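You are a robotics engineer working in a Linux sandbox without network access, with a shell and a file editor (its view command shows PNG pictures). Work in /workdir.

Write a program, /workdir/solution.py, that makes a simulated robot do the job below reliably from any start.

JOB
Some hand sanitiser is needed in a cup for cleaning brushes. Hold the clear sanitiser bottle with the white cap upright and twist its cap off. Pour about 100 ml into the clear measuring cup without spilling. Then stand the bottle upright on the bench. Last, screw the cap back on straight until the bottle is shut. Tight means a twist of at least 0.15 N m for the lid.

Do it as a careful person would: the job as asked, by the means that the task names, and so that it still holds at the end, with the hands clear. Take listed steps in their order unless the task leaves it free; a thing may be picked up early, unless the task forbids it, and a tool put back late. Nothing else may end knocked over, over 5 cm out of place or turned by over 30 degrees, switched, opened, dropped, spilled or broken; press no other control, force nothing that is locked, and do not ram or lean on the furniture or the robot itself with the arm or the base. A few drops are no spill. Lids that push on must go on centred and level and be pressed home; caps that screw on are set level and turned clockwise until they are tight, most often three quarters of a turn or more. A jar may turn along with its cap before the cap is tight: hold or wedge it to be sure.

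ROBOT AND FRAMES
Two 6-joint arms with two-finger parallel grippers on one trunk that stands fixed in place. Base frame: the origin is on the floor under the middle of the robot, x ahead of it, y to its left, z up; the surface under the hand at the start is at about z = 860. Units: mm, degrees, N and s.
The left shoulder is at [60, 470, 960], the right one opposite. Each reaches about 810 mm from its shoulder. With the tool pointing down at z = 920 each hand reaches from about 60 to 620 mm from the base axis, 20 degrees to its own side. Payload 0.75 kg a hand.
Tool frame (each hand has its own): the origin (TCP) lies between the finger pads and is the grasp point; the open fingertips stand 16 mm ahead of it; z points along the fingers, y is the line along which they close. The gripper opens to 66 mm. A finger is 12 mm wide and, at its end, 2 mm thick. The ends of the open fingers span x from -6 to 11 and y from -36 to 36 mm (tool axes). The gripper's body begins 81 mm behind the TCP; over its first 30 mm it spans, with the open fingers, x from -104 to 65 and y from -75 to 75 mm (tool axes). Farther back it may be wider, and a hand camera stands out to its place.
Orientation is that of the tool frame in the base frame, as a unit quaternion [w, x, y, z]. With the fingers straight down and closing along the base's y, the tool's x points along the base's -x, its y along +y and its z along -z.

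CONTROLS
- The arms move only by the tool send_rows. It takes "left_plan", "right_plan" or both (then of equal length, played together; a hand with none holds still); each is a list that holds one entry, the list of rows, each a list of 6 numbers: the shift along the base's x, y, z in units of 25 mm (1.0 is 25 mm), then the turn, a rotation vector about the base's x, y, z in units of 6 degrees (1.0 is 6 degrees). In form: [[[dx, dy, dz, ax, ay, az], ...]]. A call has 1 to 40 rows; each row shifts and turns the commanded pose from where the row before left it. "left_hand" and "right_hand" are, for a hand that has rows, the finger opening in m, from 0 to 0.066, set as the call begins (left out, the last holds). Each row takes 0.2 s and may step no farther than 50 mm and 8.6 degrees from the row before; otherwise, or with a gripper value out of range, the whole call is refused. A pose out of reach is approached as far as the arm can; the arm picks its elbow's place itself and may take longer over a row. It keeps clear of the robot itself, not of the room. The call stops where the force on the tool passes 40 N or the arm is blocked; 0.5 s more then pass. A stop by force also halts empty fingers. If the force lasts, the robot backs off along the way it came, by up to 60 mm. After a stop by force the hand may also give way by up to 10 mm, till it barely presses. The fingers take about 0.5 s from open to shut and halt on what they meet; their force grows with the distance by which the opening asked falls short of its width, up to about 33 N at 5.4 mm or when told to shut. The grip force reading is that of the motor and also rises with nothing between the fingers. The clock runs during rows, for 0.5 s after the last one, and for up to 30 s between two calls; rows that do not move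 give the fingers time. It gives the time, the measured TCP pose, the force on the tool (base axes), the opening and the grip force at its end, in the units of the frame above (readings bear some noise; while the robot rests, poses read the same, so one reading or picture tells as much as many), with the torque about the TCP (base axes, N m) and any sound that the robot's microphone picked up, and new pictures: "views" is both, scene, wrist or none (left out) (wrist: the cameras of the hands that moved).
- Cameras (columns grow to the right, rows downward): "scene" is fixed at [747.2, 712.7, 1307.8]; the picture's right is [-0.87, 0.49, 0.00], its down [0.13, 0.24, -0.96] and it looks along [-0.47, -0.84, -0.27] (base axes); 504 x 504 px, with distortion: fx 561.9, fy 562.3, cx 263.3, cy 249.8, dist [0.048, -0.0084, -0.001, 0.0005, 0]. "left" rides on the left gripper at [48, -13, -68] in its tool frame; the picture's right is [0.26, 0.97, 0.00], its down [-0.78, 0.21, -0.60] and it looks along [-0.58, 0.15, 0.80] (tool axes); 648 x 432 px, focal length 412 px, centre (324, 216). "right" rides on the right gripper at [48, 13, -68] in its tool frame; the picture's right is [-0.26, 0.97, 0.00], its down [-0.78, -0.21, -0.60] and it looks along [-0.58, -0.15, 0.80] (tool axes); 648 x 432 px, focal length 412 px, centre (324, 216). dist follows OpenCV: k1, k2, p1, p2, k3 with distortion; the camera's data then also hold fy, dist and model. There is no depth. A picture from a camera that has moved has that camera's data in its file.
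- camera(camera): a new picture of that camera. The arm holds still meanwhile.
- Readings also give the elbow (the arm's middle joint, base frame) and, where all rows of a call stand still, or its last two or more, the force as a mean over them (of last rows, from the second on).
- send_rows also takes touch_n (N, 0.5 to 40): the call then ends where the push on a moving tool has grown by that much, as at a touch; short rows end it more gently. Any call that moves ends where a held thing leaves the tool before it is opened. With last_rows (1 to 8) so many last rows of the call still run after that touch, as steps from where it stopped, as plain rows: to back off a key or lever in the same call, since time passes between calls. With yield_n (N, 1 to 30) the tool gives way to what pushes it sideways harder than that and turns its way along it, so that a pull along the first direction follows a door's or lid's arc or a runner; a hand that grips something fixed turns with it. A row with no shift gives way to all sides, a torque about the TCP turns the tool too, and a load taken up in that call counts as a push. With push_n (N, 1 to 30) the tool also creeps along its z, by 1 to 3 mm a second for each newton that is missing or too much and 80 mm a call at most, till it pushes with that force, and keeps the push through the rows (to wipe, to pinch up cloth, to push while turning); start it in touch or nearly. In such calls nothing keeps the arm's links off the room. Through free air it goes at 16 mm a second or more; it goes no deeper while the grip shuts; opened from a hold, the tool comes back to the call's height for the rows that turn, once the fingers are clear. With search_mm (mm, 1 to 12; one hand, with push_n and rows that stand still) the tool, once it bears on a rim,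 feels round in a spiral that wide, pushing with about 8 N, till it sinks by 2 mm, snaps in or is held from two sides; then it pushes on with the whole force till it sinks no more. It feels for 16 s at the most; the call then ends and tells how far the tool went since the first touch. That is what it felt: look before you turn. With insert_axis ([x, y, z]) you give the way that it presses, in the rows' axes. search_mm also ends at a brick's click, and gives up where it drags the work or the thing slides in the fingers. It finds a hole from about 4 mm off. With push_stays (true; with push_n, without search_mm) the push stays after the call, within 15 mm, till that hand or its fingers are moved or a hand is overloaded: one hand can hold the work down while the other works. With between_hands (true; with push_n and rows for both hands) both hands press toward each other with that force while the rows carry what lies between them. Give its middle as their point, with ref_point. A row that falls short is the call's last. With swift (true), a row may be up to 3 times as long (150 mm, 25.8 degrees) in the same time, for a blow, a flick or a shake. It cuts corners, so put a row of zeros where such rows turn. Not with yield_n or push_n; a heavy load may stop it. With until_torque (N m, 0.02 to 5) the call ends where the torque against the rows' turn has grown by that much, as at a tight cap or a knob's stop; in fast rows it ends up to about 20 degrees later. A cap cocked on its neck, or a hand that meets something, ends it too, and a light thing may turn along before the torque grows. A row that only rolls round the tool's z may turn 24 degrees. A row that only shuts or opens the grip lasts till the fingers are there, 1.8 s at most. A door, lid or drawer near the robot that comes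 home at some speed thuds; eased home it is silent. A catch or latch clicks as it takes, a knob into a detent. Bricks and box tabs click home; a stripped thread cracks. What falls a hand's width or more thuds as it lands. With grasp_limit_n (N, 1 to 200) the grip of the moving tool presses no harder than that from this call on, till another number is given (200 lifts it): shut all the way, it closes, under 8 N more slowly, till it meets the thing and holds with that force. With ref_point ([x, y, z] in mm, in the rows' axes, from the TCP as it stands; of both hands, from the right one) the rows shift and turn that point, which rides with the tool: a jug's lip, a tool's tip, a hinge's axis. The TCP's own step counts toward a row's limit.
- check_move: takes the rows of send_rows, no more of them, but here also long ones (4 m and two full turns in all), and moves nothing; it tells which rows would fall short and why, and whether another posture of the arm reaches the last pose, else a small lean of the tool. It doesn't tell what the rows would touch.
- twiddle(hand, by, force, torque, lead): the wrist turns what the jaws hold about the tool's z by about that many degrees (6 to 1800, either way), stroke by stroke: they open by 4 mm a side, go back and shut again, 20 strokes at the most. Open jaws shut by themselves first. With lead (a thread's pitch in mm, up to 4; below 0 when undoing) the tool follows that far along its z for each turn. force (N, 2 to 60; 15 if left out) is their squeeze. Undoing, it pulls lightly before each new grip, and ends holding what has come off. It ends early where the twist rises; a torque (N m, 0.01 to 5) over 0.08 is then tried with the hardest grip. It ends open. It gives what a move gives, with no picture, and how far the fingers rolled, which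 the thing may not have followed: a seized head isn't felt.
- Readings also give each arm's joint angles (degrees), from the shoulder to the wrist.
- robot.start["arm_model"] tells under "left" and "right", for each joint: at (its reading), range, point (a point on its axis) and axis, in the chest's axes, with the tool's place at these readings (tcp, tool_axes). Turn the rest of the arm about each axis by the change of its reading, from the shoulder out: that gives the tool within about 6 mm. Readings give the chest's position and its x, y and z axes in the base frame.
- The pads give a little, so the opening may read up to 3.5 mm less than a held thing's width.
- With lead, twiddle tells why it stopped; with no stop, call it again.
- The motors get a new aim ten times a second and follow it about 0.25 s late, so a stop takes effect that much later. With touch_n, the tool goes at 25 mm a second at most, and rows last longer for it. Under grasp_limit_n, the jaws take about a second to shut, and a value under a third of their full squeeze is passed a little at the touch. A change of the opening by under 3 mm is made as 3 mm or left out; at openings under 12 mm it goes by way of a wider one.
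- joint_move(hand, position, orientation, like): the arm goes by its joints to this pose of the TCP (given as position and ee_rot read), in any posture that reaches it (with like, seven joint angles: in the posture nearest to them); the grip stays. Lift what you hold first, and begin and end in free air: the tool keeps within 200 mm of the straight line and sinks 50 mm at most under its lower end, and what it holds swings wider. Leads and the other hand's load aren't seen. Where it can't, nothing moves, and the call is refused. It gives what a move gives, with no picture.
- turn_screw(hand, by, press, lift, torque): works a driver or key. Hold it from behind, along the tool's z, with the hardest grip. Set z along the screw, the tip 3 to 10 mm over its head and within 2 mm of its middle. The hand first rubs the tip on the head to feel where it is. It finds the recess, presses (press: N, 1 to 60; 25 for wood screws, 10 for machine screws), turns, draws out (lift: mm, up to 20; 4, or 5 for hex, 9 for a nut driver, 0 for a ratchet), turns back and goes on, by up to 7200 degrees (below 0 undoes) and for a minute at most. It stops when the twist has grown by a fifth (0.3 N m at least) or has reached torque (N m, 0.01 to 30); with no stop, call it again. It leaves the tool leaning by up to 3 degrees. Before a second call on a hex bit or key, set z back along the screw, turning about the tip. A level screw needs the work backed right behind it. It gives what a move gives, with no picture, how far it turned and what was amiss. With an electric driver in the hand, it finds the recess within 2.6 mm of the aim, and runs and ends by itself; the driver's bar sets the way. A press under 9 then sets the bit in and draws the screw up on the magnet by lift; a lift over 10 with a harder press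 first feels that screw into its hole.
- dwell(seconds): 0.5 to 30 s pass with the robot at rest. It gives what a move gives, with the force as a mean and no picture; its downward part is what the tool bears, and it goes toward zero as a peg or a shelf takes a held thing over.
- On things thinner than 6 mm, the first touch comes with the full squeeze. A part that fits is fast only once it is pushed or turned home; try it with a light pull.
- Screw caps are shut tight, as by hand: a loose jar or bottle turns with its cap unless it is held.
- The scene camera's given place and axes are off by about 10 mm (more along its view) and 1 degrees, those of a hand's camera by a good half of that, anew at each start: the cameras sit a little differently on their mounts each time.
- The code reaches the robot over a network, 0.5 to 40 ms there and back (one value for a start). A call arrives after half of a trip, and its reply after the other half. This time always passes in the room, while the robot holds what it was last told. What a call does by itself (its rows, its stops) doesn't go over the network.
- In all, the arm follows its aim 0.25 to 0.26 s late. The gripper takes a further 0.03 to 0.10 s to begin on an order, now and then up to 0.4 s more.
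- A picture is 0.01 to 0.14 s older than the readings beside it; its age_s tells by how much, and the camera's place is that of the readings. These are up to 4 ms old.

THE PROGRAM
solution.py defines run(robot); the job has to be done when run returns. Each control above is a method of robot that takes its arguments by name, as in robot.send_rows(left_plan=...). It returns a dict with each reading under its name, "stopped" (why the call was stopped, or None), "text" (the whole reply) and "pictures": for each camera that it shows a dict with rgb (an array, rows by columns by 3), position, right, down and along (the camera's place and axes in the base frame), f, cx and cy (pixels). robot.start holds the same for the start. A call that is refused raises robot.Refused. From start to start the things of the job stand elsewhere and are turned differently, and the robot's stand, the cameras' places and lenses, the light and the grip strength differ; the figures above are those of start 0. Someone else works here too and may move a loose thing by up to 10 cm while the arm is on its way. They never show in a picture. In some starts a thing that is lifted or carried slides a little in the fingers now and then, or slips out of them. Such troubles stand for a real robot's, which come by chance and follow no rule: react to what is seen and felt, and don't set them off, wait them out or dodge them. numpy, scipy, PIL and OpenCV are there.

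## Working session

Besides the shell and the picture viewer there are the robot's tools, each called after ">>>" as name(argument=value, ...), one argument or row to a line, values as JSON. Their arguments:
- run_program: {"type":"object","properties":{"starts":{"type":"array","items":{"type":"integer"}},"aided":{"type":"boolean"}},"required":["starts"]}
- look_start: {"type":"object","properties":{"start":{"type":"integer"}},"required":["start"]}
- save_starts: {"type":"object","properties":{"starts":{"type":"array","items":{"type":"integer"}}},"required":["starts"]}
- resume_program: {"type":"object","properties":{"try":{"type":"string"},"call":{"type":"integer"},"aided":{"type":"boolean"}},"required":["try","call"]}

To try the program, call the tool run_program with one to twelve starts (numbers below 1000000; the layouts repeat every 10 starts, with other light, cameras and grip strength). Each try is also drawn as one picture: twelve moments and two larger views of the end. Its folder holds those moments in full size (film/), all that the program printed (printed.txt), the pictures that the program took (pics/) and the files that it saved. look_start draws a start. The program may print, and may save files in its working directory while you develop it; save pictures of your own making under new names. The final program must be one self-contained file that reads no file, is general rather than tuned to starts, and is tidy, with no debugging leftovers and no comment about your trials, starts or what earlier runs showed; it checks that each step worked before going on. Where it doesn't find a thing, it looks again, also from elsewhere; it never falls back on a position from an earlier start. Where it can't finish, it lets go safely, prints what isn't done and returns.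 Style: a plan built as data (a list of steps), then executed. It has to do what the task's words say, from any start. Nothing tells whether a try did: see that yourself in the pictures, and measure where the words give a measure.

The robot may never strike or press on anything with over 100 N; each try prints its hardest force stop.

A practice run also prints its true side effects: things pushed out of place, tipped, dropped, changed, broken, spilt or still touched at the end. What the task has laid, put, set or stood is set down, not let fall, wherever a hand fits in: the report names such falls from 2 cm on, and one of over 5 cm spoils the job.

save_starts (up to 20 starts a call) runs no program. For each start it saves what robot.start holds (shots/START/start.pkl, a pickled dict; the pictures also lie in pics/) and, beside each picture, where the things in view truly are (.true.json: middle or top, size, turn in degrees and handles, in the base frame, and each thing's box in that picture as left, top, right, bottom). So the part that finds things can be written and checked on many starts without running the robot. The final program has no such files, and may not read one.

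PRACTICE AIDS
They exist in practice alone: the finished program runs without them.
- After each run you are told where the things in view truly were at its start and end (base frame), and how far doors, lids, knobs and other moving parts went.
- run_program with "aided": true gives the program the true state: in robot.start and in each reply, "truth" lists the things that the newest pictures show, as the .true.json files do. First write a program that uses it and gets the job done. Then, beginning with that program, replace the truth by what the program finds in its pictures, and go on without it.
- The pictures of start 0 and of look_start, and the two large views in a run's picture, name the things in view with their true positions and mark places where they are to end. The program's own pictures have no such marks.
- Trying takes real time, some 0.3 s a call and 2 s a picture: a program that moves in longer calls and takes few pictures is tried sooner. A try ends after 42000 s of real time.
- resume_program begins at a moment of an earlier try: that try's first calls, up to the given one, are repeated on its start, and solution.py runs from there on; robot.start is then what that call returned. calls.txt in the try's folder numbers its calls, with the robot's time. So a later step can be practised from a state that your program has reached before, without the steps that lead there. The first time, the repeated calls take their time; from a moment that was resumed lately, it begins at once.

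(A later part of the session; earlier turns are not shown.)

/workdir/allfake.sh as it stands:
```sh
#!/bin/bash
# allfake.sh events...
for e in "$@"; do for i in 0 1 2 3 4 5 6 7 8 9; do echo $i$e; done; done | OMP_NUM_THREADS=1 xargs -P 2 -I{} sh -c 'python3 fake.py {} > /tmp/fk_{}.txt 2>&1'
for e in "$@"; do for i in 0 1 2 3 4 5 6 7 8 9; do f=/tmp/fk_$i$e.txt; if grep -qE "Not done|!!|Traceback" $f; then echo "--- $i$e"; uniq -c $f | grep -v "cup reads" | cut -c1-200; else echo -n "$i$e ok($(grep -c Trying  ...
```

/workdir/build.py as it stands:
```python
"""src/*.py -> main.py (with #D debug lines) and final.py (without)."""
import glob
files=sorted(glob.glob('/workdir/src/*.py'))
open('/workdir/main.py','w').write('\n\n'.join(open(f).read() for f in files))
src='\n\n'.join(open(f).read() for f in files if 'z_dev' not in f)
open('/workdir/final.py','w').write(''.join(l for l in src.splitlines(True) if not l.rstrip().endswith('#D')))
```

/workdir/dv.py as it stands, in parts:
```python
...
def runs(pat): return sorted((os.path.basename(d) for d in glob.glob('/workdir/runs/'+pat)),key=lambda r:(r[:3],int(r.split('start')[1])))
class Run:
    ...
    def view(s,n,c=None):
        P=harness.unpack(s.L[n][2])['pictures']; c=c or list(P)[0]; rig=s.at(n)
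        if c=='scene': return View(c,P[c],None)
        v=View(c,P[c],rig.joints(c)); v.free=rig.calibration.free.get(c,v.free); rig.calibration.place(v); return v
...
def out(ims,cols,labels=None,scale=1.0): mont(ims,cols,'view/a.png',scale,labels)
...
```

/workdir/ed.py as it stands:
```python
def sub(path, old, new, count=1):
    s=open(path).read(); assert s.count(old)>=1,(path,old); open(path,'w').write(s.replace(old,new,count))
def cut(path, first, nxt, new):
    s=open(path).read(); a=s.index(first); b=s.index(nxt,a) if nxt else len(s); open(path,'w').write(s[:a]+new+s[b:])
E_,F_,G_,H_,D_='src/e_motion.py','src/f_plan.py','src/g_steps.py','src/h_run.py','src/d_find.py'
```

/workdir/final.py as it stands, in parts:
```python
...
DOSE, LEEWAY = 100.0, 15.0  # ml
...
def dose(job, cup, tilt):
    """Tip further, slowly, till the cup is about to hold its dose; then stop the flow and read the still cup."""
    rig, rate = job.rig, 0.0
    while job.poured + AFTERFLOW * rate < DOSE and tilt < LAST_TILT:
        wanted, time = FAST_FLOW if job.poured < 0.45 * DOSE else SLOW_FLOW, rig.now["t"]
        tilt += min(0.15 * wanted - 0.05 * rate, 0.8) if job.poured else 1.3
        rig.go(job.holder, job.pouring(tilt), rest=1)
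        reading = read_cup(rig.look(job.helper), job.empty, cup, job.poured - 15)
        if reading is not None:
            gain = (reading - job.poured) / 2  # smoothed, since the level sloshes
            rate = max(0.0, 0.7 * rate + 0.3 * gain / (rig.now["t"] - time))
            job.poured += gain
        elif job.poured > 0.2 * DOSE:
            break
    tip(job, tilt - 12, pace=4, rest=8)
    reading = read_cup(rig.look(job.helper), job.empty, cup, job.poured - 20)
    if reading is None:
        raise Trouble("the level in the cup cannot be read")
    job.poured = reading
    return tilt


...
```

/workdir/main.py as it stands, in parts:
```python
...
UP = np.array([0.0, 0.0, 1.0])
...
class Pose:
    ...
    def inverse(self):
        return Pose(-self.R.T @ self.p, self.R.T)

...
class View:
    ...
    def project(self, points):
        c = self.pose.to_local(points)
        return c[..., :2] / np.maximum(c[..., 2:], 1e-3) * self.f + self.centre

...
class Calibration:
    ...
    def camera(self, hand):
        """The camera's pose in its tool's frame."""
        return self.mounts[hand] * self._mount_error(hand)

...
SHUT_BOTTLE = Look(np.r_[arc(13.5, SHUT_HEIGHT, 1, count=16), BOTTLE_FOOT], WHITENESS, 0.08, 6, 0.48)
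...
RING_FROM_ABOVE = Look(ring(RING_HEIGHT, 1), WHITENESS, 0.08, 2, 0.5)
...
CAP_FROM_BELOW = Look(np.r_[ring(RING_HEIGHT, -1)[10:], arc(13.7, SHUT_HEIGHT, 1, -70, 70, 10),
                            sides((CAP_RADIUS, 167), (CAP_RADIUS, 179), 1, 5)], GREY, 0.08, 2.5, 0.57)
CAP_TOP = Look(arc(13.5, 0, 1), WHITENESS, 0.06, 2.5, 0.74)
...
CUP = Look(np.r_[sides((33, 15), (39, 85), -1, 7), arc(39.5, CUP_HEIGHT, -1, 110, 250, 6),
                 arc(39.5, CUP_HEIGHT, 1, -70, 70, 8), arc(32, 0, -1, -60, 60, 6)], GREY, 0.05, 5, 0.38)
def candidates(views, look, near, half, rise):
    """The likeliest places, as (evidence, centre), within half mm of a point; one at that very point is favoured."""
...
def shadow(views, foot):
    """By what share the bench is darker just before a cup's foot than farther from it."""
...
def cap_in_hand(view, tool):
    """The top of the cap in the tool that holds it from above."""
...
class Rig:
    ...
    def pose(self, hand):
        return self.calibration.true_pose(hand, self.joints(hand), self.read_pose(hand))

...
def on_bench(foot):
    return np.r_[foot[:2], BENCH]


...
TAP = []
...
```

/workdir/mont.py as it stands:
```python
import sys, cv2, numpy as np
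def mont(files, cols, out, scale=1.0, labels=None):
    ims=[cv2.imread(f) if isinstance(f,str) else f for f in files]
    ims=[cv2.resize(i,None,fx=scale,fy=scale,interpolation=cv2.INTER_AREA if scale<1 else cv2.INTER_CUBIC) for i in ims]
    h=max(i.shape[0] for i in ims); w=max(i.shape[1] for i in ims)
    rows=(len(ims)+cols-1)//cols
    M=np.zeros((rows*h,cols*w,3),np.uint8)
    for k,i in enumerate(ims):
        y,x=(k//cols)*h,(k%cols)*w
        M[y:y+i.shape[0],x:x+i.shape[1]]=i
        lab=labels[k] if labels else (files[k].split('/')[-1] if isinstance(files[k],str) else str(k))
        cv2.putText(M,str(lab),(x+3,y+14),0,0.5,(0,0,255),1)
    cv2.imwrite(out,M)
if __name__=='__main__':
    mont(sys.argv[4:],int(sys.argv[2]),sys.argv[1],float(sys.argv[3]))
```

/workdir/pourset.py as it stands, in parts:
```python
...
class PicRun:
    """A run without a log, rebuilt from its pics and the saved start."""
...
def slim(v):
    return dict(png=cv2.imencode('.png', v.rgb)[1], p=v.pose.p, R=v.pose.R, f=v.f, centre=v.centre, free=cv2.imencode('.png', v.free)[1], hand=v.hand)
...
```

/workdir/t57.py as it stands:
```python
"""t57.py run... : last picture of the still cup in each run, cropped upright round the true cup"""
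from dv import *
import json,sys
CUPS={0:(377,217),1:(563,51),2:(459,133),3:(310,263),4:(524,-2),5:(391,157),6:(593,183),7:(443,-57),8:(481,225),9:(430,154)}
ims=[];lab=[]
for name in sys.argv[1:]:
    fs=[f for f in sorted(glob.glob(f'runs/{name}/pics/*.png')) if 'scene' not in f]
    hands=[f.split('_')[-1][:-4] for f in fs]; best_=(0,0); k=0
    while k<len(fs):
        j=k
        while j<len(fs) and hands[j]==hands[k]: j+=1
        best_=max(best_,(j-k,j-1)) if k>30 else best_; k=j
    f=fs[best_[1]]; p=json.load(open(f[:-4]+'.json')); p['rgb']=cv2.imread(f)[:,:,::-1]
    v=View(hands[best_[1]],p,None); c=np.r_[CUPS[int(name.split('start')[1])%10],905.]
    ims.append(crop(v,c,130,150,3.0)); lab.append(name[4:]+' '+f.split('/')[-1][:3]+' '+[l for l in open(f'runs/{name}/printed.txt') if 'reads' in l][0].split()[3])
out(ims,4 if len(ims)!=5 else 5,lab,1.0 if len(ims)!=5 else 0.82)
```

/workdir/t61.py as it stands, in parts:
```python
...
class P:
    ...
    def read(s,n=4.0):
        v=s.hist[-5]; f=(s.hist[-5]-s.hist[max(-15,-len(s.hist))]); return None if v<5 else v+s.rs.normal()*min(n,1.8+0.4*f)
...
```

```bash
cd /workdir && for s in 29 42 58; do echo == $s; grep -B3 -A12 "slid in" runs/021_start$s/out.txt | grep -v settle | cut -c1-130; done; python3 t57.py 2>/dev/null; python3 - <<'EOF'
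from dv import *
import re
ims=[];lab=[]
for s in (29,42,58):
    R=Run('021_start%d'%s); lines=open('runs/021_start%d/out.txt'%s).read().split('\n')
    for i,l in enumerate(lines):
        if 'slid in' in l:
            ns=[int(x.split()[0]) for x in lines[:i] if ' held ' in x][-2:]
            for n in ns: ims.append(R.view(n).rgb[:,:,::-1].copy()); lab.append('%d: %d'%(s,n))
out(ims,4,lab,0.62)
EOF
```

```text
== 29
82 t118 held 0.85 [102.9   2.5  -2.3   2.4]
83 t118 locate ['CUP'] 0.56 [436.  156.4 862.3] [-4.8  5.7  2.3]
85 t119 held 0.57 [132.3   2.1  -1.1   8.4]
Trying to pour 100 ml: the bottle has slid in the fingers.
85 t119 STEP pour 100 ml
86 t119 held 0.83 [132.1   2.6  -1.    8.8]
88 t121 locate ['RING_FROM_BELOW'] 0.87 [337.8 102.8 861.1] [4.  1.8 1.1]
91 t124 held 0.51 [104.1   0.3  -1.9   0.9]
93 t126 held 0.56 [115.8  -1.   -2.    0.1]
Trying to pour 100 ml: the bottle has slid in the fingers.
93 t126 STEP pour 100 ml
94 t126 held 0.81 [115.9  -0.9  -2.    0.1]
96 t128 locate ['RING_FROM_BELOW'] 0.82 [341.6 105.5 860.8] [1.4 1.6 0.8]
100 t132 held 0.47 [101.5   1.8  -2.   -0.8]
102 t133 held 0.49 [101.6   1.6  -2.7  -0.6]
103 t133 locate ['CUP'] 0.61 [437.  154.6 860.9] [-3.8  4.   0.9]
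105 t134 held 0.45 [101.1   1.1  -2.5  -0.3]
106 t134 locate ['CUP'] 0.55 [436.  156.2 862.5] [-4.8  5.5  2.5]
108 t136 held 0.31 [100.1  -0.5  -2.3   1.2]
109 t136 locate ['CUP'] 0.57 [436.3 155.8 862.1] [-4.5  5.2  2.1]
== 42
35 t66 STEP stand the bottle where both hands reach it
36 t66 held 0.77 [97.4  0.3 -0.6 -0.5]
38 t68 held 0.51 [120.5  -1.1   0.3   1.6]
Trying to stand the bottle where both hands reach it: the bottle has slid in the fingers.
38 t68 STEP stand the bottle where both hands reach it
39 t68 held 0.77 [120.6  -1.1   0.2   1.6]
41 t69 locate ['RING_FROM_BELOW'] 0.75 [ 489.4 -224.3  861.7] [ 2.7 -1.6  1.7]
44 t72 held 0.74 [98.9  0.8  0.7  0.8]
45 t72 held 0.80 [98.9  0.9  0.8  0.8]
47 t74 held 0.81 [99.3  0.8  0.5  0.7]
49 t75 held 0.81 [99.2  0.8  0.9  0.6]
51 t77 held 0.82 [99.1  1.   0.7  0.8]
53 t79 held 0.81 [99.5  0.8  0.8  0.6]
55 t81 held 0.83 [99.3  0.6  0.7  1. ]
57 t83 held 0.79 [99.1  0.6  0.9  0.7]
== 58
37 t61 held 0.77 [105.   -1.1   0.5   0. ]
39 t62 held 0.77 [105.5  -1.2   0.2  -0. ]
41 t64 held 0.48 [132.6  -1.7  -1.8   0.5]
Trying to stand the bottle where both hands reach it: the bottle has slid in the fingers.
41 t64 STEP stand the bottle where both hands reach it
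42 t64 held 0.73 [132.5  -1.7  -1.9   0.6]
44 t66 locate ['RING_FROM_BELOW'] 0.77 [388.9 -13.8 858.6] [ 5.8  3.8 -1.4]
47 t69 held 0.73 [105.9   0.7  -0.3  -0.1]
48 t69 held 0.77 [105.9   0.6  -0.4   0. ]
50 t71 held 0.77 [105.8   0.6  -0.5  -0.4]
52 t72 held 0.77 [106.    0.7  -0.5  -0.1]
54 t74 held 0.77 [105.8   0.5  -0.5   0.1]
56 t76 held 0.60 [107.5  -4.8   0.4  -2. ]
58 t79 lower left 11.3 7.8 -> 0.1 lag 3.6 [0.4, 1.4, 1.0]
```

View /workdir/view/a.png

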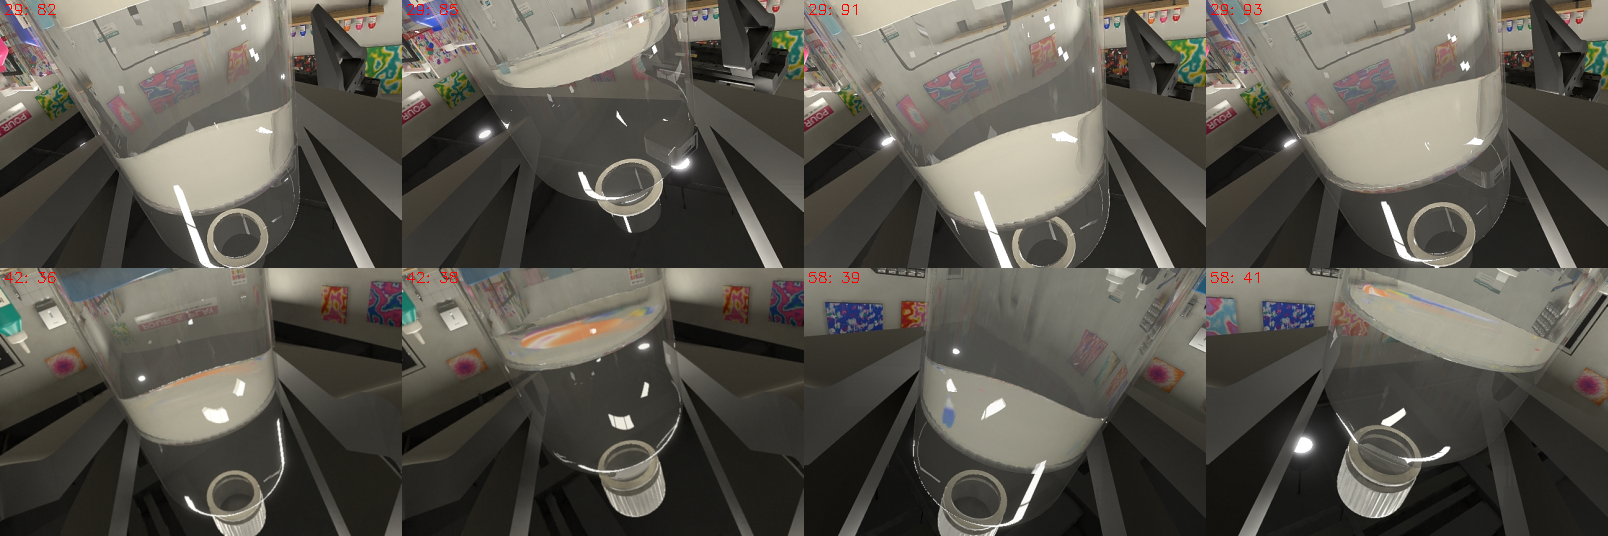

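```bash
cd /workdir && python3 - <<'EOF'
from ed import *
sub(G_,'job.poured < 0.45 * DOSE','job.poured < 0.35 * DOSE')
EOF
python3 build.py && awk 'length>120' final.py; python3 - <<'EOF'
import ast,re,collections
s=open('final.py').read(); t=ast.parse(s)
names=collections.Counter(re.findall(r'[A-Za-z_]\w*',s))
defs=[n.name for n in ast.walk(t) if isinstance(n,(ast.FunctionDef,ast.ClassDef))]+[n.id for n in ast.walk(t) if isinstance(n,ast.Name) and isinstance(n.ctx,ast.Store)]+[n.attr for n in ast.walk(t) if isinstance(n,ast.Attribute) and isinstance(n.ctx,ast.Store)]+[a.asname or a.name for n in ast.walk(t) if isinstance(n,(ast.Import,ast.ImportFrom)) for a in n.names]
print('used once:',[d for d in set(defs) if names[d]<2])
print([l for l in s.split('\n') if re.search(r'DEBUG|#D|open\(|truth|pickle|trial run|start \d|TAP',l)])
EOF
./allfake.sh "" a; diff bak/final_018.py final.py; cp final.py solution.py; cp final.py bak/final_022.py; rm -rf bak/src_022; cp -r src bak/src_022; ls FAULTS 2>&1
```

```text
used once: ['__mul__']
[]
0 ok(0) 1 ok(0) 2 ok(0) 3 ok(0) 4 ok(0) 5 ok(0) 6 ok(0) 7 ok(0) 8 ok(0) 9 ok(0) 
0a ok(1) 1a ok(1) 2a ok(1) 3a ok(1) 4a ok(1) 5a ok(1) 6a ok(1) 7a ok(1) 8a ok(1) 9a ok(1) 
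1178a1179,1180
> FAST_FLOW, SLOW_FLOW = 8.0, 3.0  # ml a second
> AFTERFLOW = 1.8  # s for which the level goes on rising once the pour is ended
1599,1601c1601,1603
<     while job.poured + 0.7 * rate < DOSE - 2 and tilt < LAST_TILT:
<         wanted, time = 9.0 if job.poured < 0.6 * DOSE else 5.0, rig.now["t"]
<         tilt += np.clip(0.5 + 0.1 * (wanted - rate), -0.5, 0.8 if job.poured else 1.3)
---
>     while job.poured + AFTERFLOW * rate < DOSE and tilt < LAST_TILT:
>         wanted, time = FAST_FLOW if job.poured < 0.35 * DOSE else SLOW_FLOW, rig.now["t"]
>         tilt += min(0.15 * wanted - 0.05 * rate, 0.8) if job.poured else 1.3
1605,1606c1607,1609
<             rate = max(0.0, 0.4 * rate + 0.6 * (reading - job.poured) / (rig.now["t"] - time))
<             job.poured = reading
---
>             gain = (reading - job.poured) / 2  # smoothed, since the level sloshes
>             rate = max(0.0, 0.7 * rate + 0.3 * gain / (rig.now["t"] - time))
>             job.poured += gain
1629c1632
<         if job.poured > DOSE - 8 or tilt > LAST_TILT - 3:
---
>         if job.poured > DOSE - 5 or tilt > LAST_TILT - 3:
ls: cannot access 'FAULTS': No such file or directory
```

>>> run_program(
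  starts=[60,61,62,63,64],
  aided=false,
)

```text
start 60: the program ran to its end; ended at 250 s after 223 calls; force stops 0; side effects: none; picture: runs/022_start60/film.png
truly, at the start (base frame, mm): sanitiser bottle middle [448.0, -17.0, 949.0], turned -29.0 degrees; mixing cup middle [377.0, 217.0, 908.0], turned 45.0 degrees; pouring bench top [650.0, 100.0, 860.0], turned -90.0 degrees; lid middle [448.0, -17.0, 1033.0], turned -29.0 degrees; cat figure middle [596.0, -519.0, 934.0], turned -104.0 degrees; sponge middle [530.0, -660.0, 876.0]
truly, at the end (base frame, mm): sanitiser bottle middle [300.0, 62.0, 949.0], turned -17.0 degrees; mixing cup middle [377.0, 217.0, 908.0], turned 45.0 degrees; lid middle [300.0, 62.0, 1034.0], turned 33.0 degrees
truly, parts that move: turntable dial turns from 0 (shut) to 120 (open) degrees: 0 at the start, 0 to 0 on the way, 0 at the end; pouring turntable plate turns from 0 (shut) to 360 (open) degrees: -0 at the start, -0 to -0 on the way, -0 at the end; pouring bench b one drawer slides from 0 (shut) to 400 (open) mm: 0 at the start, 0 to 0 on the way, 0 at the end
The cup reads 102 ml of the 100 wanted.
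All steps are done.

start 61: the program ran to its end; ended at 243 s after 229 calls; force stops 0; side effects: none; picture: runs/022_start61/film.png
truly, at the start (base frame, mm): sanitiser bottle middle [553.0, -86.0, 949.0], turned 78.0 degrees; mixing cup middle [563.0, 51.0, 908.0], turned 9.0 degrees; pouring bench top [700.0, 150.0, 860.0], turned -90.0 degrees; lid middle [553.0, -86.0, 1033.0], turned 78.0 degrees
truly, at the end (base frame, mm): sanitiser bottle middle [328.0, 100.0, 949.0], turned 104.0 degrees; mixing cup middle [563.0, 51.0, 908.0], turned 9.0 degrees; pouring bench top [700.0, 150.0, 860.0], turned -90.0 degrees; lid middle [328.0, 100.0, 1034.0], turned 153.0 degrees
truly, parts that move: turntable dial turns from 0 (shut) to 120 (open) degrees: 0 at the start, 0 to 0 on the way, 0 at the end; pouring turntable plate turns from 0 (shut) to 360 (open) degrees: -0 at the start, -0 to -0 on the way, -0 at the end; pouring bench b one drawer slides from 0 (shut) to 400 (open) mm: 0 at the start, 0 to 0 on the way, 0 at the end; pink paint pump slides from 0 (shut) to 22 (open) mm: -0 at the start, -0 to -0 on the way, -0 at the end; pouring bench b two drawer slides from 0 (shut) to 400 (open) mm: 0 at the start, 0 to 0 on the way, 0 at the end
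The cup reads 102 ml of the 100 wanted.
All steps are done.

start 62: the program ran to its end; ended at 251 s after 233 calls; force stops 0; side effects: none; picture: runs/022_start62/film.png
truly, at the start (base frame, mm): sanitiser bottle middle [489.0, -224.0, 949.0], turned -110.0 degrees; mixing cup middle [459.0, 133.0, 908.0], turned -71.0 degrees; lid middle [489.0, -224.0, 1033.0], turned -110.0 degrees; mixing cup middle [590.0, 426.0, 908.0], turned 90.0 degrees
truly, at the end (base frame, mm): sanitiser bottle middle [329.0, 98.0, 949.0], turned -79.0 degrees; mixing cup middle [459.0, 133.0, 908.0], turned -71.0 degrees; lid middle [329.0, 98.0, 1034.0], turned -33.0 degrees; mixing cup middle [590.0, 426.0, 908.0], turned 90.0 degrees
truly, parts that move: turntable dial turns from 0 (shut) to 120 (open) degrees: 0 at the start, 0 to 0 on the way, 0 at the end; pouring turntable plate turns from 0 (shut) to 360 (open) degrees: -0 at the start, -0 to -0 on the way, -0 at the end; pouring bench b one drawer slides from 0 (shut) to 400 (open) mm: 0 at the start, 0 to 0 on the way, 0 at the end; pouring bench b two drawer slides from 0 (shut) to 400 (open) mm: 0 at the start, 0 to 0 on the way, 0 at the end
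The cup reads 105 ml of the 100 wanted.
All steps are done.

start 63: the program ran to its end; ended at 261 s after 241 calls; force stops 0; side effects: none; picture: runs/022_start63/film.png
truly, at the start (base frame, mm): sanitiser bottle middle [350.0, -19.0, 949.0], turned -78.0 degrees; mixing cup middle [310.0, 263.0, 908.0], turned 20.0 degrees; pouring bench top [700.0, 150.0, 860.0], turned -90.0 degrees; lid middle [350.0, -19.0, 1033.0], turned -78.0 degrees; mixing cup middle [518.0, 420.0, 908.0], turned 90.0 degrees
truly, at the end (base frame, mm): sanitiser bottle middle [367.0, 134.0, 949.0], turned -72.0 degrees; mixing cup middle [310.0, 263.0, 908.0], turned 20.0 degrees; pouring bench top [700.0, 150.0, 860.0], turned -90.0 degrees; lid middle [367.0, 134.0, 1033.0], turned -31.0 degrees; mixing cup middle [518.0, 420.0, 908.0], turned 90.0 degrees; mixing cup middle [458.0, 540.0, 908.0], turned 90.0 degrees
truly, parts that move: pouring bench b one drawer slides from 0 (shut) to 400 (open) mm: 0 at the start, 0 to 0 on the way, 0 at the end; pouring bench b two drawer slides from 0 (shut) to 400 (open) mm: 0 at the start, 0 to 0 on the way, 0 at the end; pouring bench a one drawer slides from 0 (shut) to 400 (open) mm: 0 at the start, 0 to 0 on the way, 0 at the end
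Trying to screw the cap on: the neck is not to be seen.
Trying to screw the cap on: the cap does not sink onto the neck.
Trying to screw the cap on: the cap does not sink onto the neck.
The cup reads 96 ml of the 100 wanted.
All steps are done.

start 64: the program ran to its end; ended at 237 s after 232 calls; force stops 0; side effects: none; picture: runs/022_start64/film.png
truly, at the start (base frame, mm): sanitiser bottle middle [369.0, -111.0, 949.0], turned 83.0 degrees; mixing cup middle [524.0, -2.0, 908.0], turned -13.0 degrees; lid middle [369.0, -111.0, 1033.0], turned 83.0 degrees; mixing cup middle [540.0, 398.0, 908.0], turned 90.0 degrees; mixing cup middle [600.0, 278.0, 908.0], turned 90.0 degrees
truly, at the end (base frame, mm): sanitiser bottle middle [358.0, -116.0, 949.0], turned 80.0 degrees; mixing cup middle [524.0, -2.0, 908.0], turned -13.0 degrees; lid middle [358.0, -116.0, 1034.0], turned 152.0 degrees
truly, parts that move: turntable dial turns from 0 (shut) to 120 (open) degrees: 0 at the start, 0 to 0 on the way, 0 at the end; pouring turntable plate turns from 0 (shut) to 360 (open) degrees: -0 at the start, -0 to -0 on the way, -0 at the end; pouring bench b one drawer slides from 0 (shut) to 400 (open) mm: 0 at the start, 0 to 0 on the way, 0 at the end; pouring bench c one drawer slides from 0 (shut) to 400 (open) mm: 0 at the start, 0 to 0 on the way, 0 at the end
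Trying to stand the bottle where both hands reach it: the bottle has slid in the fingers.
Trying to stand the bottle where both hands reach it: the bottle has slid in the fingers.
The cup reads 109 ml of the 100 wanted.
All steps are done.
```

```bash
cd /workdir && python3 t57.py 022_start6{0,1,2,3,4}; cp view/a.png view/b.png; ls runs/022_start63/pics | grep png | tail -22 | tr '\n' ' '; python3 - <<'EOF'
import glob,cv2
from mont import mont
fs=sorted(glob.glob('runs/022_start63/pics/*_left.png'))[-9:]
mont([cv2.imread(f) for f in fs],3,'view/a.png',0.82,[f.split('/')[-1][:3] for f in fs])
EOF
```

```text
179_left.png 181_left.png 184_right.png 186_right.png 188_right.png 190_right.png 192_right.png 198_right.png 200_right.png 203_right.png 207_right.png 212_left.png 216_left.png 223_left.png 224_right.png 227_left.png 232_right.png 235_left.png 248_right.png 252_left.png 263_left.png 267_right.png 
```

View /workdir/view/b.png

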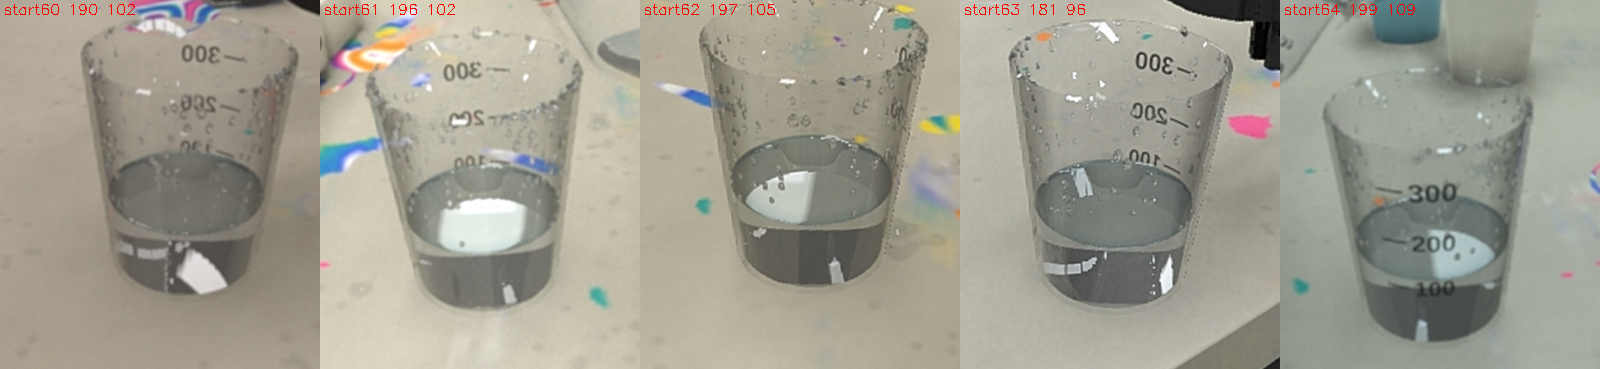

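View /workdir/view/a.png

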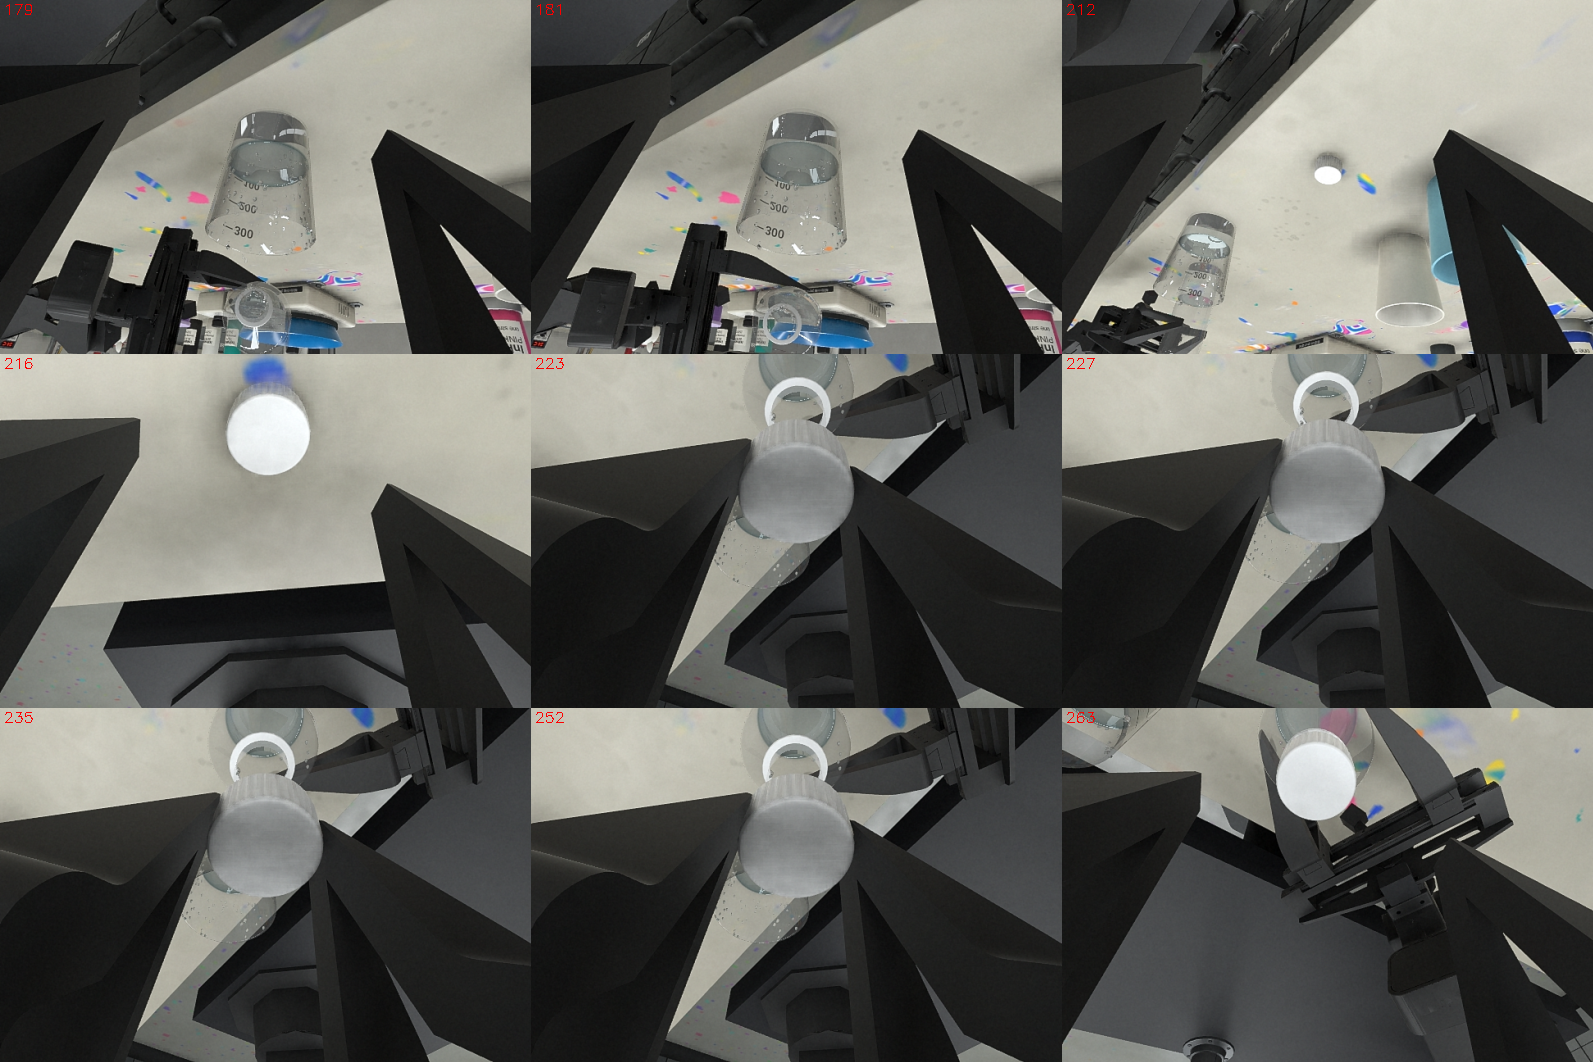

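>>> save_starts(
  starts=[60,61,62,63,64],
)

```text
shots/60: start.pkl, pics/000_scene.true.json, pics/000_right.true.json, pics/000_left.true.json
shots/61: start.pkl, pics/000_scene.true.json, pics/000_right.true.json, pics/000_left.true.json
shots/62: start.pkl, pics/000_scene.true.json, pics/000_right.true.json, pics/000_left.true.json
shots/63: start.pkl, pics/000_scene.true.json, pics/000_right.true.json, pics/000_left.true.json
shots/64: start.pkl, pics/000_scene.true.json, pics/000_right.true.json, pics/000_left.true.json
```

```bash
cd /workdir && cat > t62.py <<'EOF'
"""seat pictures of all recent runs -> seats.pkl ; prints ring / cap scores"""
from pourset import *
import main
out_=[]
for name in runs('0[12]*'):
    if name[:3]<'012': continue
    s=int(name.split('start')[1])
    try:
        if os.path.exists(f'runs/{name}/log.pkl'):
            R=Run(name); V=[R.view(n) for n in range(19,len(R.L)) if R.L[n][0]=='camera']; C=R.cal
        elif os.path.exists(f'shots/{s}/start.pkl') and glob.glob(f'runs/{name}/pics/*.png'):
            R=PicRun(name); V=[R.view(k) for k in range(14,len(R.files))]; C=R.cal
        else: continue
    except Exception as e: print(name,'ERR',e); continue
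    for k,v in enumerate(V):
        tool=v.pose*C.camera(v.hand).inverse()
        if tool.R[2,2]<-0.99 and 1070<tool.p[2]<1115 and k<len(V):
            kind='seat' if tool.p[2]>1093 else 'capped'
            near=np.r_[tool.p[:2],860+tool.p[2]-(1102 if kind=='seat' else 1082)]
            c=candidates([v],RING_FROM_ABOVE,near,25,3)
            out_.append(dict(name=name,k=k,kind=kind,v=slim(v),near=near,tool=(tool.p,tool.R)))
            print(name,k,kind,'%.0f'%tool.p[2],' '.join('%.2f@%.0f'%(a,math.dist(b[:2],near[:2])) for a,b in c[:3]),flush=True)
pickle.dump(out_,open('seats.pkl','wb'))
EOF
timeout 570 python3 t62.py > /tmp/seats.txt; grep seat /tmp/seats.txt; grep capped /tmp/seats.txt | awk '{print $5}' | sort -r | head -20 | tr '\n' ' '; grep ERR /tmp/seats.txt
```

```text
012_start21 68 seat 1098 0.61@6 0.61@6 0.31@24
012_start21 70 seat 1102 0.82@4 0.82@4 0.26@25
012_start22 68 seat 1100 0.70@2 0.70@2 0.21@24
012_start23 73 seat 1097 0.78@5 0.78@5 0.18@23
012_start23 75 seat 1101 0.87@7 0.87@7 0.23@21
012_start23 77 seat 1101 0.86@5 0.86@5 0.18@25
012_start23 79 seat 1100 0.87@3 0.87@3 0.23@24
012_start24 55 seat 1099 0.84@1 0.84@1 0.16@34
012_start24 57 seat 1104 0.83@2 0.83@2 0.25@23
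012_start24 59 seat 1104 0.82@2 0.82@2 0.21@23
012_start24 61 seat 1103 0.86@2 0.86@2 0.29@23
012_start25 66 seat 1104 0.87@2 0.87@2 0.45@26
012_start25 68 seat 1104 0.87@1 0.87@1 0.48@24
012_start29 62 seat 1103 0.80@8 0.80@8 0.16@32
012_start31 63 seat 1100 0.66@4 0.66@4 0.21@24
012_start31 65 seat 1102 0.66@4 0.66@4 0.23@25
012_start31 67 seat 1103 0.74@3 0.74@3 0.19@30
012_start31 69 seat 1102 0.65@6 0.65@6 0.27@25
012_start32 64 seat 1102 0.69@2 0.69@2 0.31@25
012_start32 66 seat 1104 0.71@1 0.71@1 0.17@23
013_start40 68 seat 1099 0.63@4 0.63@4 0.27@23
013_start40 70 seat 1102 0.68@3 0.68@3 0.13@33
014_start41 78 seat 1103 0.75@3 0.75@3 0.31@29
014_start41 79 seat 1096 0.20@10 0.19@25 0.13@26
014_start42 73 seat 1103 0.75@3 0.75@3 0.25@23
014_start45 67 seat 1096 0.59@6 0.59@6 0.28@23
014_start46 71 seat 1100 0.87@3 0.87@3 0.24@25
016_start23 71 seat 1098 0.64@6 0.64@6 0.29@23
016_start23 73 seat 1102 0.66@5 0.66@5 0.20@28
016_start25 21 seat 1101 0.24@27 0.16@9 0.07@10
016_start25 71 seat 1101 0.74@0 0.74@0 0.28@24
016_start27 77 seat 1102 0.78@2 0.78@2 0.19@31
017_start28 73 seat 1101 0.75@1 0.75@1 0.46@24
018_start50 68 seat 1100 0.52@6 0.52@6 0.36@24
018_start51 73 seat 1101 0.87@2 0.87@2 0.29@27
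018_start52 72 seat 1101 0.68@1 0.68@1 0.16@22
018_start52 74 seat 1102 0.58@1 0.58@1 0.23@24
018_start53 15 seat 1103 0.25@18 0.08@11 0.14@25
018_start53 70 seat 1099 0.64@7 0.64@7 0.28@25
018_start54 66 seat 1104 0.59@2 0.59@2 0.23@22
019_start55 69 seat 1103 0.71@4 0.71@4 0.21@23
019_start55 70 seat 1095 0.19@6 0.19@6 0.19@26
019_start56 77 seat 1101 0.87@6 0.87@6 0.19@23
019_start56 78 seat 1094 0.34@27 0.21@10 0.21@10
019_start57 70 seat 1101 0.72@4 0.72@4 0.35@25
019_start58 74 seat 1098 0.73@4 0.73@4 0.25@26
019_start58 76 seat 1102 0.80@2 0.80@2 0.21@22
019_start58 78 seat 1101 0.77@2 0.77@2 0.14@23
019_start59 72 seat 1099 0.70@2 0.70@2 0.33@26
019_start59 74 seat 1101 0.73@2 0.73@2 0.15@27
021_start23 73 seat 1097 0.69@7 0.69@7 0.18@28
021_start29 72 seat 1100 0.86@2 0.86@2 0.20@26
021_start29 73 seat 1096 0.21@8 0.21@8 0.12@24
021_start41 73 seat 1104 0.81@4 0.81@4 0.15@25
021_start41 75 seat 1105 0.75@2 0.75@2 0.21@29
021_start41 76 seat 1094 0.30@20 0.22@11 0.20@30
021_start42 87 seat 1104 0.79@2 0.79@2 0.22@24
021_start55 75 seat 1108 0.79@4 0.79@4 0.18@24
021_start55 76 seat 1094 0.17@8 0.18@23 0.18@12
021_start58 78 seat 1100 0.78@5 0.78@5 0.19@27
022_start60 76 seat 1100 0.83@3 0.83@3 0.17@26
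022_start61 78 seat 1102 0.84@2 0.84@2 0.19@23
022_start61 79 seat 1094 0.22@3 0.22@3 0.26@31
022_start62 77 seat 1099 0.72@0 0.72@0 0.22@25
022_start63 70 seat 1099 0.48@2 0.48@2 0.14@23
022_start63 72 seat 1102 0.59@1 0.59@1 0.15@29
022_start63 74 seat 1101 0.54@3 0.54@3 0.16@23
022_start63 76 seat 1101 0.56@3 0.56@3 0.40@21
022_start64 82 seat 1100 0.84@2 0.84@2 0.17@29
0.87@4 0.87@3 0.87@1 0.87@1 0.53@3 0.53@25 0.52@2 0.52@2 0.51@3 0.51@3 0.51@1 0.51@1 0.50@2 0.50@1 0.49@4 0.49@3 0.49@2 0.49@2 0.49@2 0.49@2 
```

```bash
cd /workdir && cat > t63.py <<'EOF'
from pourset import *
import main
BOT={0:(448,-17),1:(553,-86),2:(489,-224),3:(350,-19),4:(369,-111),5:(362,-104),6:(446,4),7:(552,-94),8:(417,29),9:(388,-99)}
got=[]; main.DEBUG=lambda *a: got.append(a)
def top2(V,look,near,half,rise=3):
    c=candidates(V,look,near,half,rise); far=[a for a,b in c if math.dist(b[:2],c[0][1][:2])>15]
    return '%.2f/%.2f'%(c[0][0],max(far,default=0)),c[0][1]
for name in sys.argv[1:]:
  for name in runs(name):
    s=int(name.split('start')[1])
    if os.path.exists(f'runs/{name}/log.pkl'):
        R=Run(name); V=[R.view(n) for n in range(19,len(R.L)) if R.L[n][0]=='camera']
    else: R=PicRun(name); V=[R.view(k) for k in range(14,len(R.files))]
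    C=R.cal; mid=np.array([480,0,860.]); o=collections.defaultdict(list)
    t,b=top2(R.survey,SHUT_BOTTLE,mid,(260,480)); o['bottle'].append(t); t,cup=top2(R.survey,CUP,mid,(260,480)); o['cup'].append(t)
    b=on_bench(b); cup=on_bench(cup); o['shadow'].append('%.2f'%shadow(R.survey,cup))
    o['bottle'].append(top2(V[:1],SHUT_BOTTLE,b,130)[0])
    for v in V[1:3]: o['below'].append(top2([v],CAP_FROM_BELOW,b,110)[0])
    last=None
    for k,v in enumerate(V):
        tool=v.pose*C.camera(v.hand).inverse()
        if tool.R[2,2]<-0.97 and tool.p[2]<1115 and k>3:
            got.clear(); h=cap_in_hand(v,tool); hs=float(got[0][0].split()[1])
            if hs>0.45: o['held'].append('%.2f'%hs)
            else: o['top'].append(top2([v],CAP_TOP,np.r_[tool.p[:2],1041 if tool.p[2]>1000 else 876],110)[0])
        elif tool.R[2,2]<-0.7 and k>3 and (last is None or np.linalg.norm(last-v.pose.p)>2):
            x,y=v.project(cup+UP*45)
            if abs(x-324)<60 and abs(y-216)<60: t,c=top2([v],CUP,cup,130); o['cup'].append(t); o['shadow'].append('%.2f'%shadow([v],c)); last=v.pose.p
    print(name[4:],' | '.join(k+' '+' '.join(x) for k,x in o.items()),flush=True)
EOF
(OMP_NUM_THREADS=1 timeout 570 python3 t63.py '018_*' '022_*' '014_*' > /tmp/m1.txt 2>&1 & OMP_NUM_THREADS=1 timeout 570 python3 t63.py '019_*' '021_*' '016_*' > /tmp/m2.txt 2>&1; wait); cat /tmp/m1.txt /tmp/m2.txt
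```

```text
start50 bottle 0.75/0.37 0.87/0.48 | cup 0.61/0.28 0.56/0.36 | shadow 0.05 0.09 | below 0.79/0.52 0.75/0.48 | top 0.87/0.70 0.87/0.37 0.54/0.52 0.87/0.40 0.87/0.55 | held 0.70 0.82
start51 bottle 0.75/0.24 0.86/0.53 | cup 0.59/0.23 0.65/0.40 0.61/0.41 0.60/0.42 0.63/0.40 | shadow 0.06 0.01 0.04 0.02 0.02 | below 0.77/0.30 0.74/0.36 | top 0.87/0.57 0.87/0.31 0.53/0.46 0.87/0.47 0.87/0.42 | held 0.67 0.81
start52 bottle 0.68/0.32 0.87/0.49 | cup 0.60/0.41 0.63/0.39 0.63/0.44 | shadow 0.06 0.06 0.05 | below 0.71/0.46 0.76/0.38 | held 0.47 0.70 0.80 0.79 0.48 | top 0.87/0.36 0.54/0.49 0.87/0.44
start53 bottle 0.65/0.27 0.87/0.47 | cup 0.53/0.25 0.58/0.33 | shadow 0.02 -0.43 | below 0.79/0.40 0.80/0.46 | held 0.47 0.72 0.76 | top 0.87/0.36 0.54/0.53 0.87/0.59 0.87/0.53
start54 bottle 0.63/0.25 0.84/0.45 | cup 0.60/0.44 0.54/0.44 0.56/0.45 0.58/0.41 0.61/0.39 0.70/0.42 | shadow 0.05 0.04 0.05 0.06 0.06 0.06 | below 0.76/0.53 0.77/0.35 | top 0.87/0.27 0.87/0.33 0.65/0.53 0.87/0.34 0.84/0.34 | held 0.69 0.77
start60 bottle 0.72/0.29 0.87/0.57 | cup 0.62/0.22 0.54/0.36 | shadow 0.05 0.08 | below 0.75/0.35 0.72/0.34 | top 0.87/0.68 0.87/0.43 0.42/0.40 0.87/0.41 0.87/0.47 | held 0.68 0.79
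start61 bottle 0.79/0.32 0.87/0.50 | cup 0.61/0.22 0.62/0.51 0.61/0.51 0.54/0.47 0.57/0.45 0.64/0.46 | shadow 0.06 0.02 0.03 0.05 0.04 0.04 | below 0.70/0.38 0.87/0.29 | top 0.87/0.57 0.87/0.36 0.46/0.41 0.87/0.28 0.87/0.49 | held 0.72 0.80
start62 bottle 0.69/0.31 0.87/0.49 | cup 0.59/0.43 0.64/0.37 0.64/0.47 | shadow 0.06 0.07 0.06 | below 0.67/0.35 0.79/0.41 | top 0.87/0.60 0.87/0.36 0.59/0.52 0.87/0.38 0.87/0.53 | held 0.72 0.82
start63 bottle 0.66/0.33 0.87/0.43 | cup 0.53/0.22 0.57/0.32 | shadow 0.03 0.03 | below 0.83/0.42 0.85/0.46 | top 0.87/0.69 0.87/0.33 0.53/0.48 0.87/0.57 | held 0.76 0.70 0.72 0.73 0.73 0.47
start64 bottle 0.59/0.32 0.87/0.50 | cup 0.61/0.45 0.56/0.42 0.57/0.44 0.58/0.45 0.61/0.46 0.66/0.43 | shadow 0.05 0.06 0.06 0.06 0.06 0.06 | below 0.79/0.48 0.80/0.33 | top 0.87/0.55 0.87/0.33 0.68/0.61 0.87/0.32 0.85/0.36 | held 0.69 0.79
start41 bottle 0.76/0.31 0.85/0.57 | cup 0.60/0.20 0.66/0.42 0.61/0.37 0.64/0.47 0.68/0.40 | shadow 0.05 0.02 0.03 0.04 0.04 | below 0.77/0.32 0.75/0.32 | top 0.87/0.52 0.87/0.28 0.48/0.46 0.87/0.28 0.87/0.48 | held 0.72 0.81
start42 bottle 0.71/0.34 0.86/0.49 | cup 0.59/0.49 0.62/0.37 0.63/0.53 | shadow 0.06 0.07 0.07 | below 0.72/0.38 0.79/0.34 | top 0.87/0.56 0.87/0.35 0.51/0.49 0.87/0.40 0.87/0.52 | held 0.68 0.79
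start45 bottle 0.70/0.34 0.87/0.45 | cup 0.57/0.27 0.59/0.40 0.52/0.39 | shadow 0.05 0.06 0.06 | below 0.80/0.32 0.82/0.37 | top 0.87/0.74 0.87/0.28 0.56/0.48 0.87/0.36 0.87/0.43 | held 0.72 0.76
start46 bottle 0.74/0.29 0.87/0.49 | cup 0.52/0.26 0.67/0.49 0.66/0.33 0.48/0.40 0.56/0.33 | shadow 0.06 0.07 0.05 0.05 0.06 | below 0.80/0.54 0.74/0.53 | top 0.87/0.28 0.87/0.40 0.67/0.59 0.87/0.45 0.80/0.52 | held 0.72 0.76
start55 bottle 0.70/0.35 0.82/0.50 | cup 0.57/0.24 0.54/0.40 0.59/0.43 0.54/0.38 0.58/0.43 0.64/0.40 | shadow 0.04 0.04 0.01 0.03 0.03 0.05 | below 0.80/0.45 0.78/0.50 | top 0.87/0.34 0.87/0.33 0.57/0.45 0.87/0.38 0.84/0.41 | held 0.76 0.78
start56 bottle 0.75/0.34 0.86/0.47 | cup 0.52/0.26 0.64/0.47 0.64/0.36 0.49/0.32 0.59/0.41 | shadow 0.04 0.05 0.05 0.04 0.06 | below 0.81/0.56 0.78/0.55 | top 0.87/0.38 0.87/0.49 0.68/0.51 0.87/0.47 0.79/0.53 | held 0.76 0.78
start57 bottle 0.79/0.37 0.87/0.57 | cup 0.61/0.44 0.59/0.35 0.54/0.35 0.62/0.38 0.56/0.39 0.63/0.36 | shadow 0.05 0.05 0.05 0.06 0.07 0.08 | below 0.73/0.32 0.77/0.39 | top 0.87/0.48 0.87/0.37 0.49/0.42 0.87/0.34 | held 0.72 0.82 0.47
start58 bottle 0.64/0.31 0.85/0.56 | cup 0.60/0.22 0.63/0.31 0.60/0.48 0.65/0.52 0.67/0.29 | shadow 0.08 0.04 0.05 0.06 0.06 | below 0.83/0.52 0.78/0.51 | top 0.87/0.33 0.87/0.32 0.52/0.48 0.87/0.40 0.84/0.43 | held 0.79 0.82 0.81 0.82
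start59 bottle 0.73/0.37 0.87/0.67 | cup 0.59/0.25 0.56/0.33 0.56/0.36 0.71/0.40 | shadow 0.04 -0.03 0.02 0.03 | below 0.81/0.46 0.82/0.42 | top 0.87/0.34 0.87/0.36 0.57/0.53 0.87/0.35 0.81/0.34 | held 0.74 0.78 0.79
start23 bottle 0.66/0.33 0.87/0.39 | cup 0.52/0.23 0.56/0.31 | shadow 0.02 0.04 | below 0.80/0.45 0.82/0.45 | top 0.87/0.65 0.87/0.57 0.55/0.54 0.87/0.53 | held 0.74 0.74 0.52
start29 bottle 0.77/0.36 0.86/0.40 | cup 0.58/0.25 0.60/0.43 | shadow 0.04 0.06 | below 0.83/0.38 0.84/0.35 | top 0.87/0.54 0.87/0.35 0.50/0.49 0.87/0.29 0.87/0.47 | held 0.73 0.81
start41 bottle 0.75/0.28 0.84/0.56 | cup 0.60/0.19 0.68/0.39 0.66/0.39 0.64/0.43 0.61/0.41 0.66/0.43 | shadow 0.06 0.01 0.02 0.01 0.02 0.01 | below 0.79/0.29 0.75/0.34 | top 0.87/0.51 0.87/0.32 0.50/0.40 0.87/0.45 0.87/0.43 | held 0.73 0.80 0.80
start42 bottle 0.69/0.36 0.86/0.50 | cup 0.60/0.49 0.61/0.36 0.63/0.45 | shadow 0.06 0.08 0.07 | below 0.73/0.39 0.79/0.34 | top 0.87/0.60 0.87/0.35 0.61/0.46 0.87/0.44 0.87/0.52 | held 0.68 0.82
start55 bottle 0.70/0.36 0.82/0.49 | cup 0.57/0.24 0.55/0.44 0.55/0.39 0.55/0.41 0.60/0.46 0.71/0.42 | shadow 0.04 0.02 0.02 0.03 0.03 0.05 | below 0.81/0.48 0.78/0.52 | top 0.87/0.35 0.87/0.34 0.47/0.44 0.87/0.28 0.84/0.45 | held 0.78 0.77
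start58 bottle 0.68/0.28 0.86/0.58 | cup 0.61/0.21 0.63/0.26 0.63/0.31 0.64/0.27 0.68/0.26 | shadow 0.07 0.05 0.06 0.07 0.08 | below 0.85/0.52 0.74/0.52 | top 0.87/0.35 0.87/0.34 0.50/0.49 0.87/0.41 0.84/0.51 | held 0.79 0.81
start23 bottle 0.66/0.33 0.87/0.36 | cup 0.52/0.25 0.56/0.28 | shadow 0.03 0.03 | below 0.83/0.47 0.83/0.45 | top 0.87/0.66 0.87/0.56 0.52/0.49 0.87/0.61 | held 0.70 0.77 0.77 0.51
start25 bottle 0.71/0.36 0.87/0.40 | cup 0.58/0.26 0.57/0.32 0.52/0.31 | shadow 0.04 0.05 0.05 | below 0.80/0.54 0.84/0.53 | top 0.87/0.51 0.87/0.35 0.54/0.50 0.87/0.36 | held 0.76 0.82 0.47
start27 bottle 0.78/0.37 0.87/0.55 | cup 0.61/0.49 0.57/0.30 0.57/0.28 0.58/0.41 0.57/0.40 0.63/0.34 | shadow 0.06 0.06 0.04 0.07 0.05 0.07 | below 0.71/0.34 0.79/0.41 | top 0.87/0.45 0.87/0.36 0.53/0.44 0.87/0.35 0.87/0.58 | held 0.71 0.80
start28 bottle 0.68/0.31 0.86/0.61 | cup 0.60/0.26 | shadow 0.06 | below 0.83/0.43 0.83/0.46 | top 0.87/0.41 0.41/0.38 0.54/0.45 0.69/0.56 0.54/0.52 0.48/0.47 0.53/0.47 0.69/0.52 0.58/0.44 0.43/0.38 0.52/0.42 0.70/0.55 0.53/0.46 0.46/0.44 0.50/0.43 0.69/0.53 0.56/0.45 0.44/0.44
```

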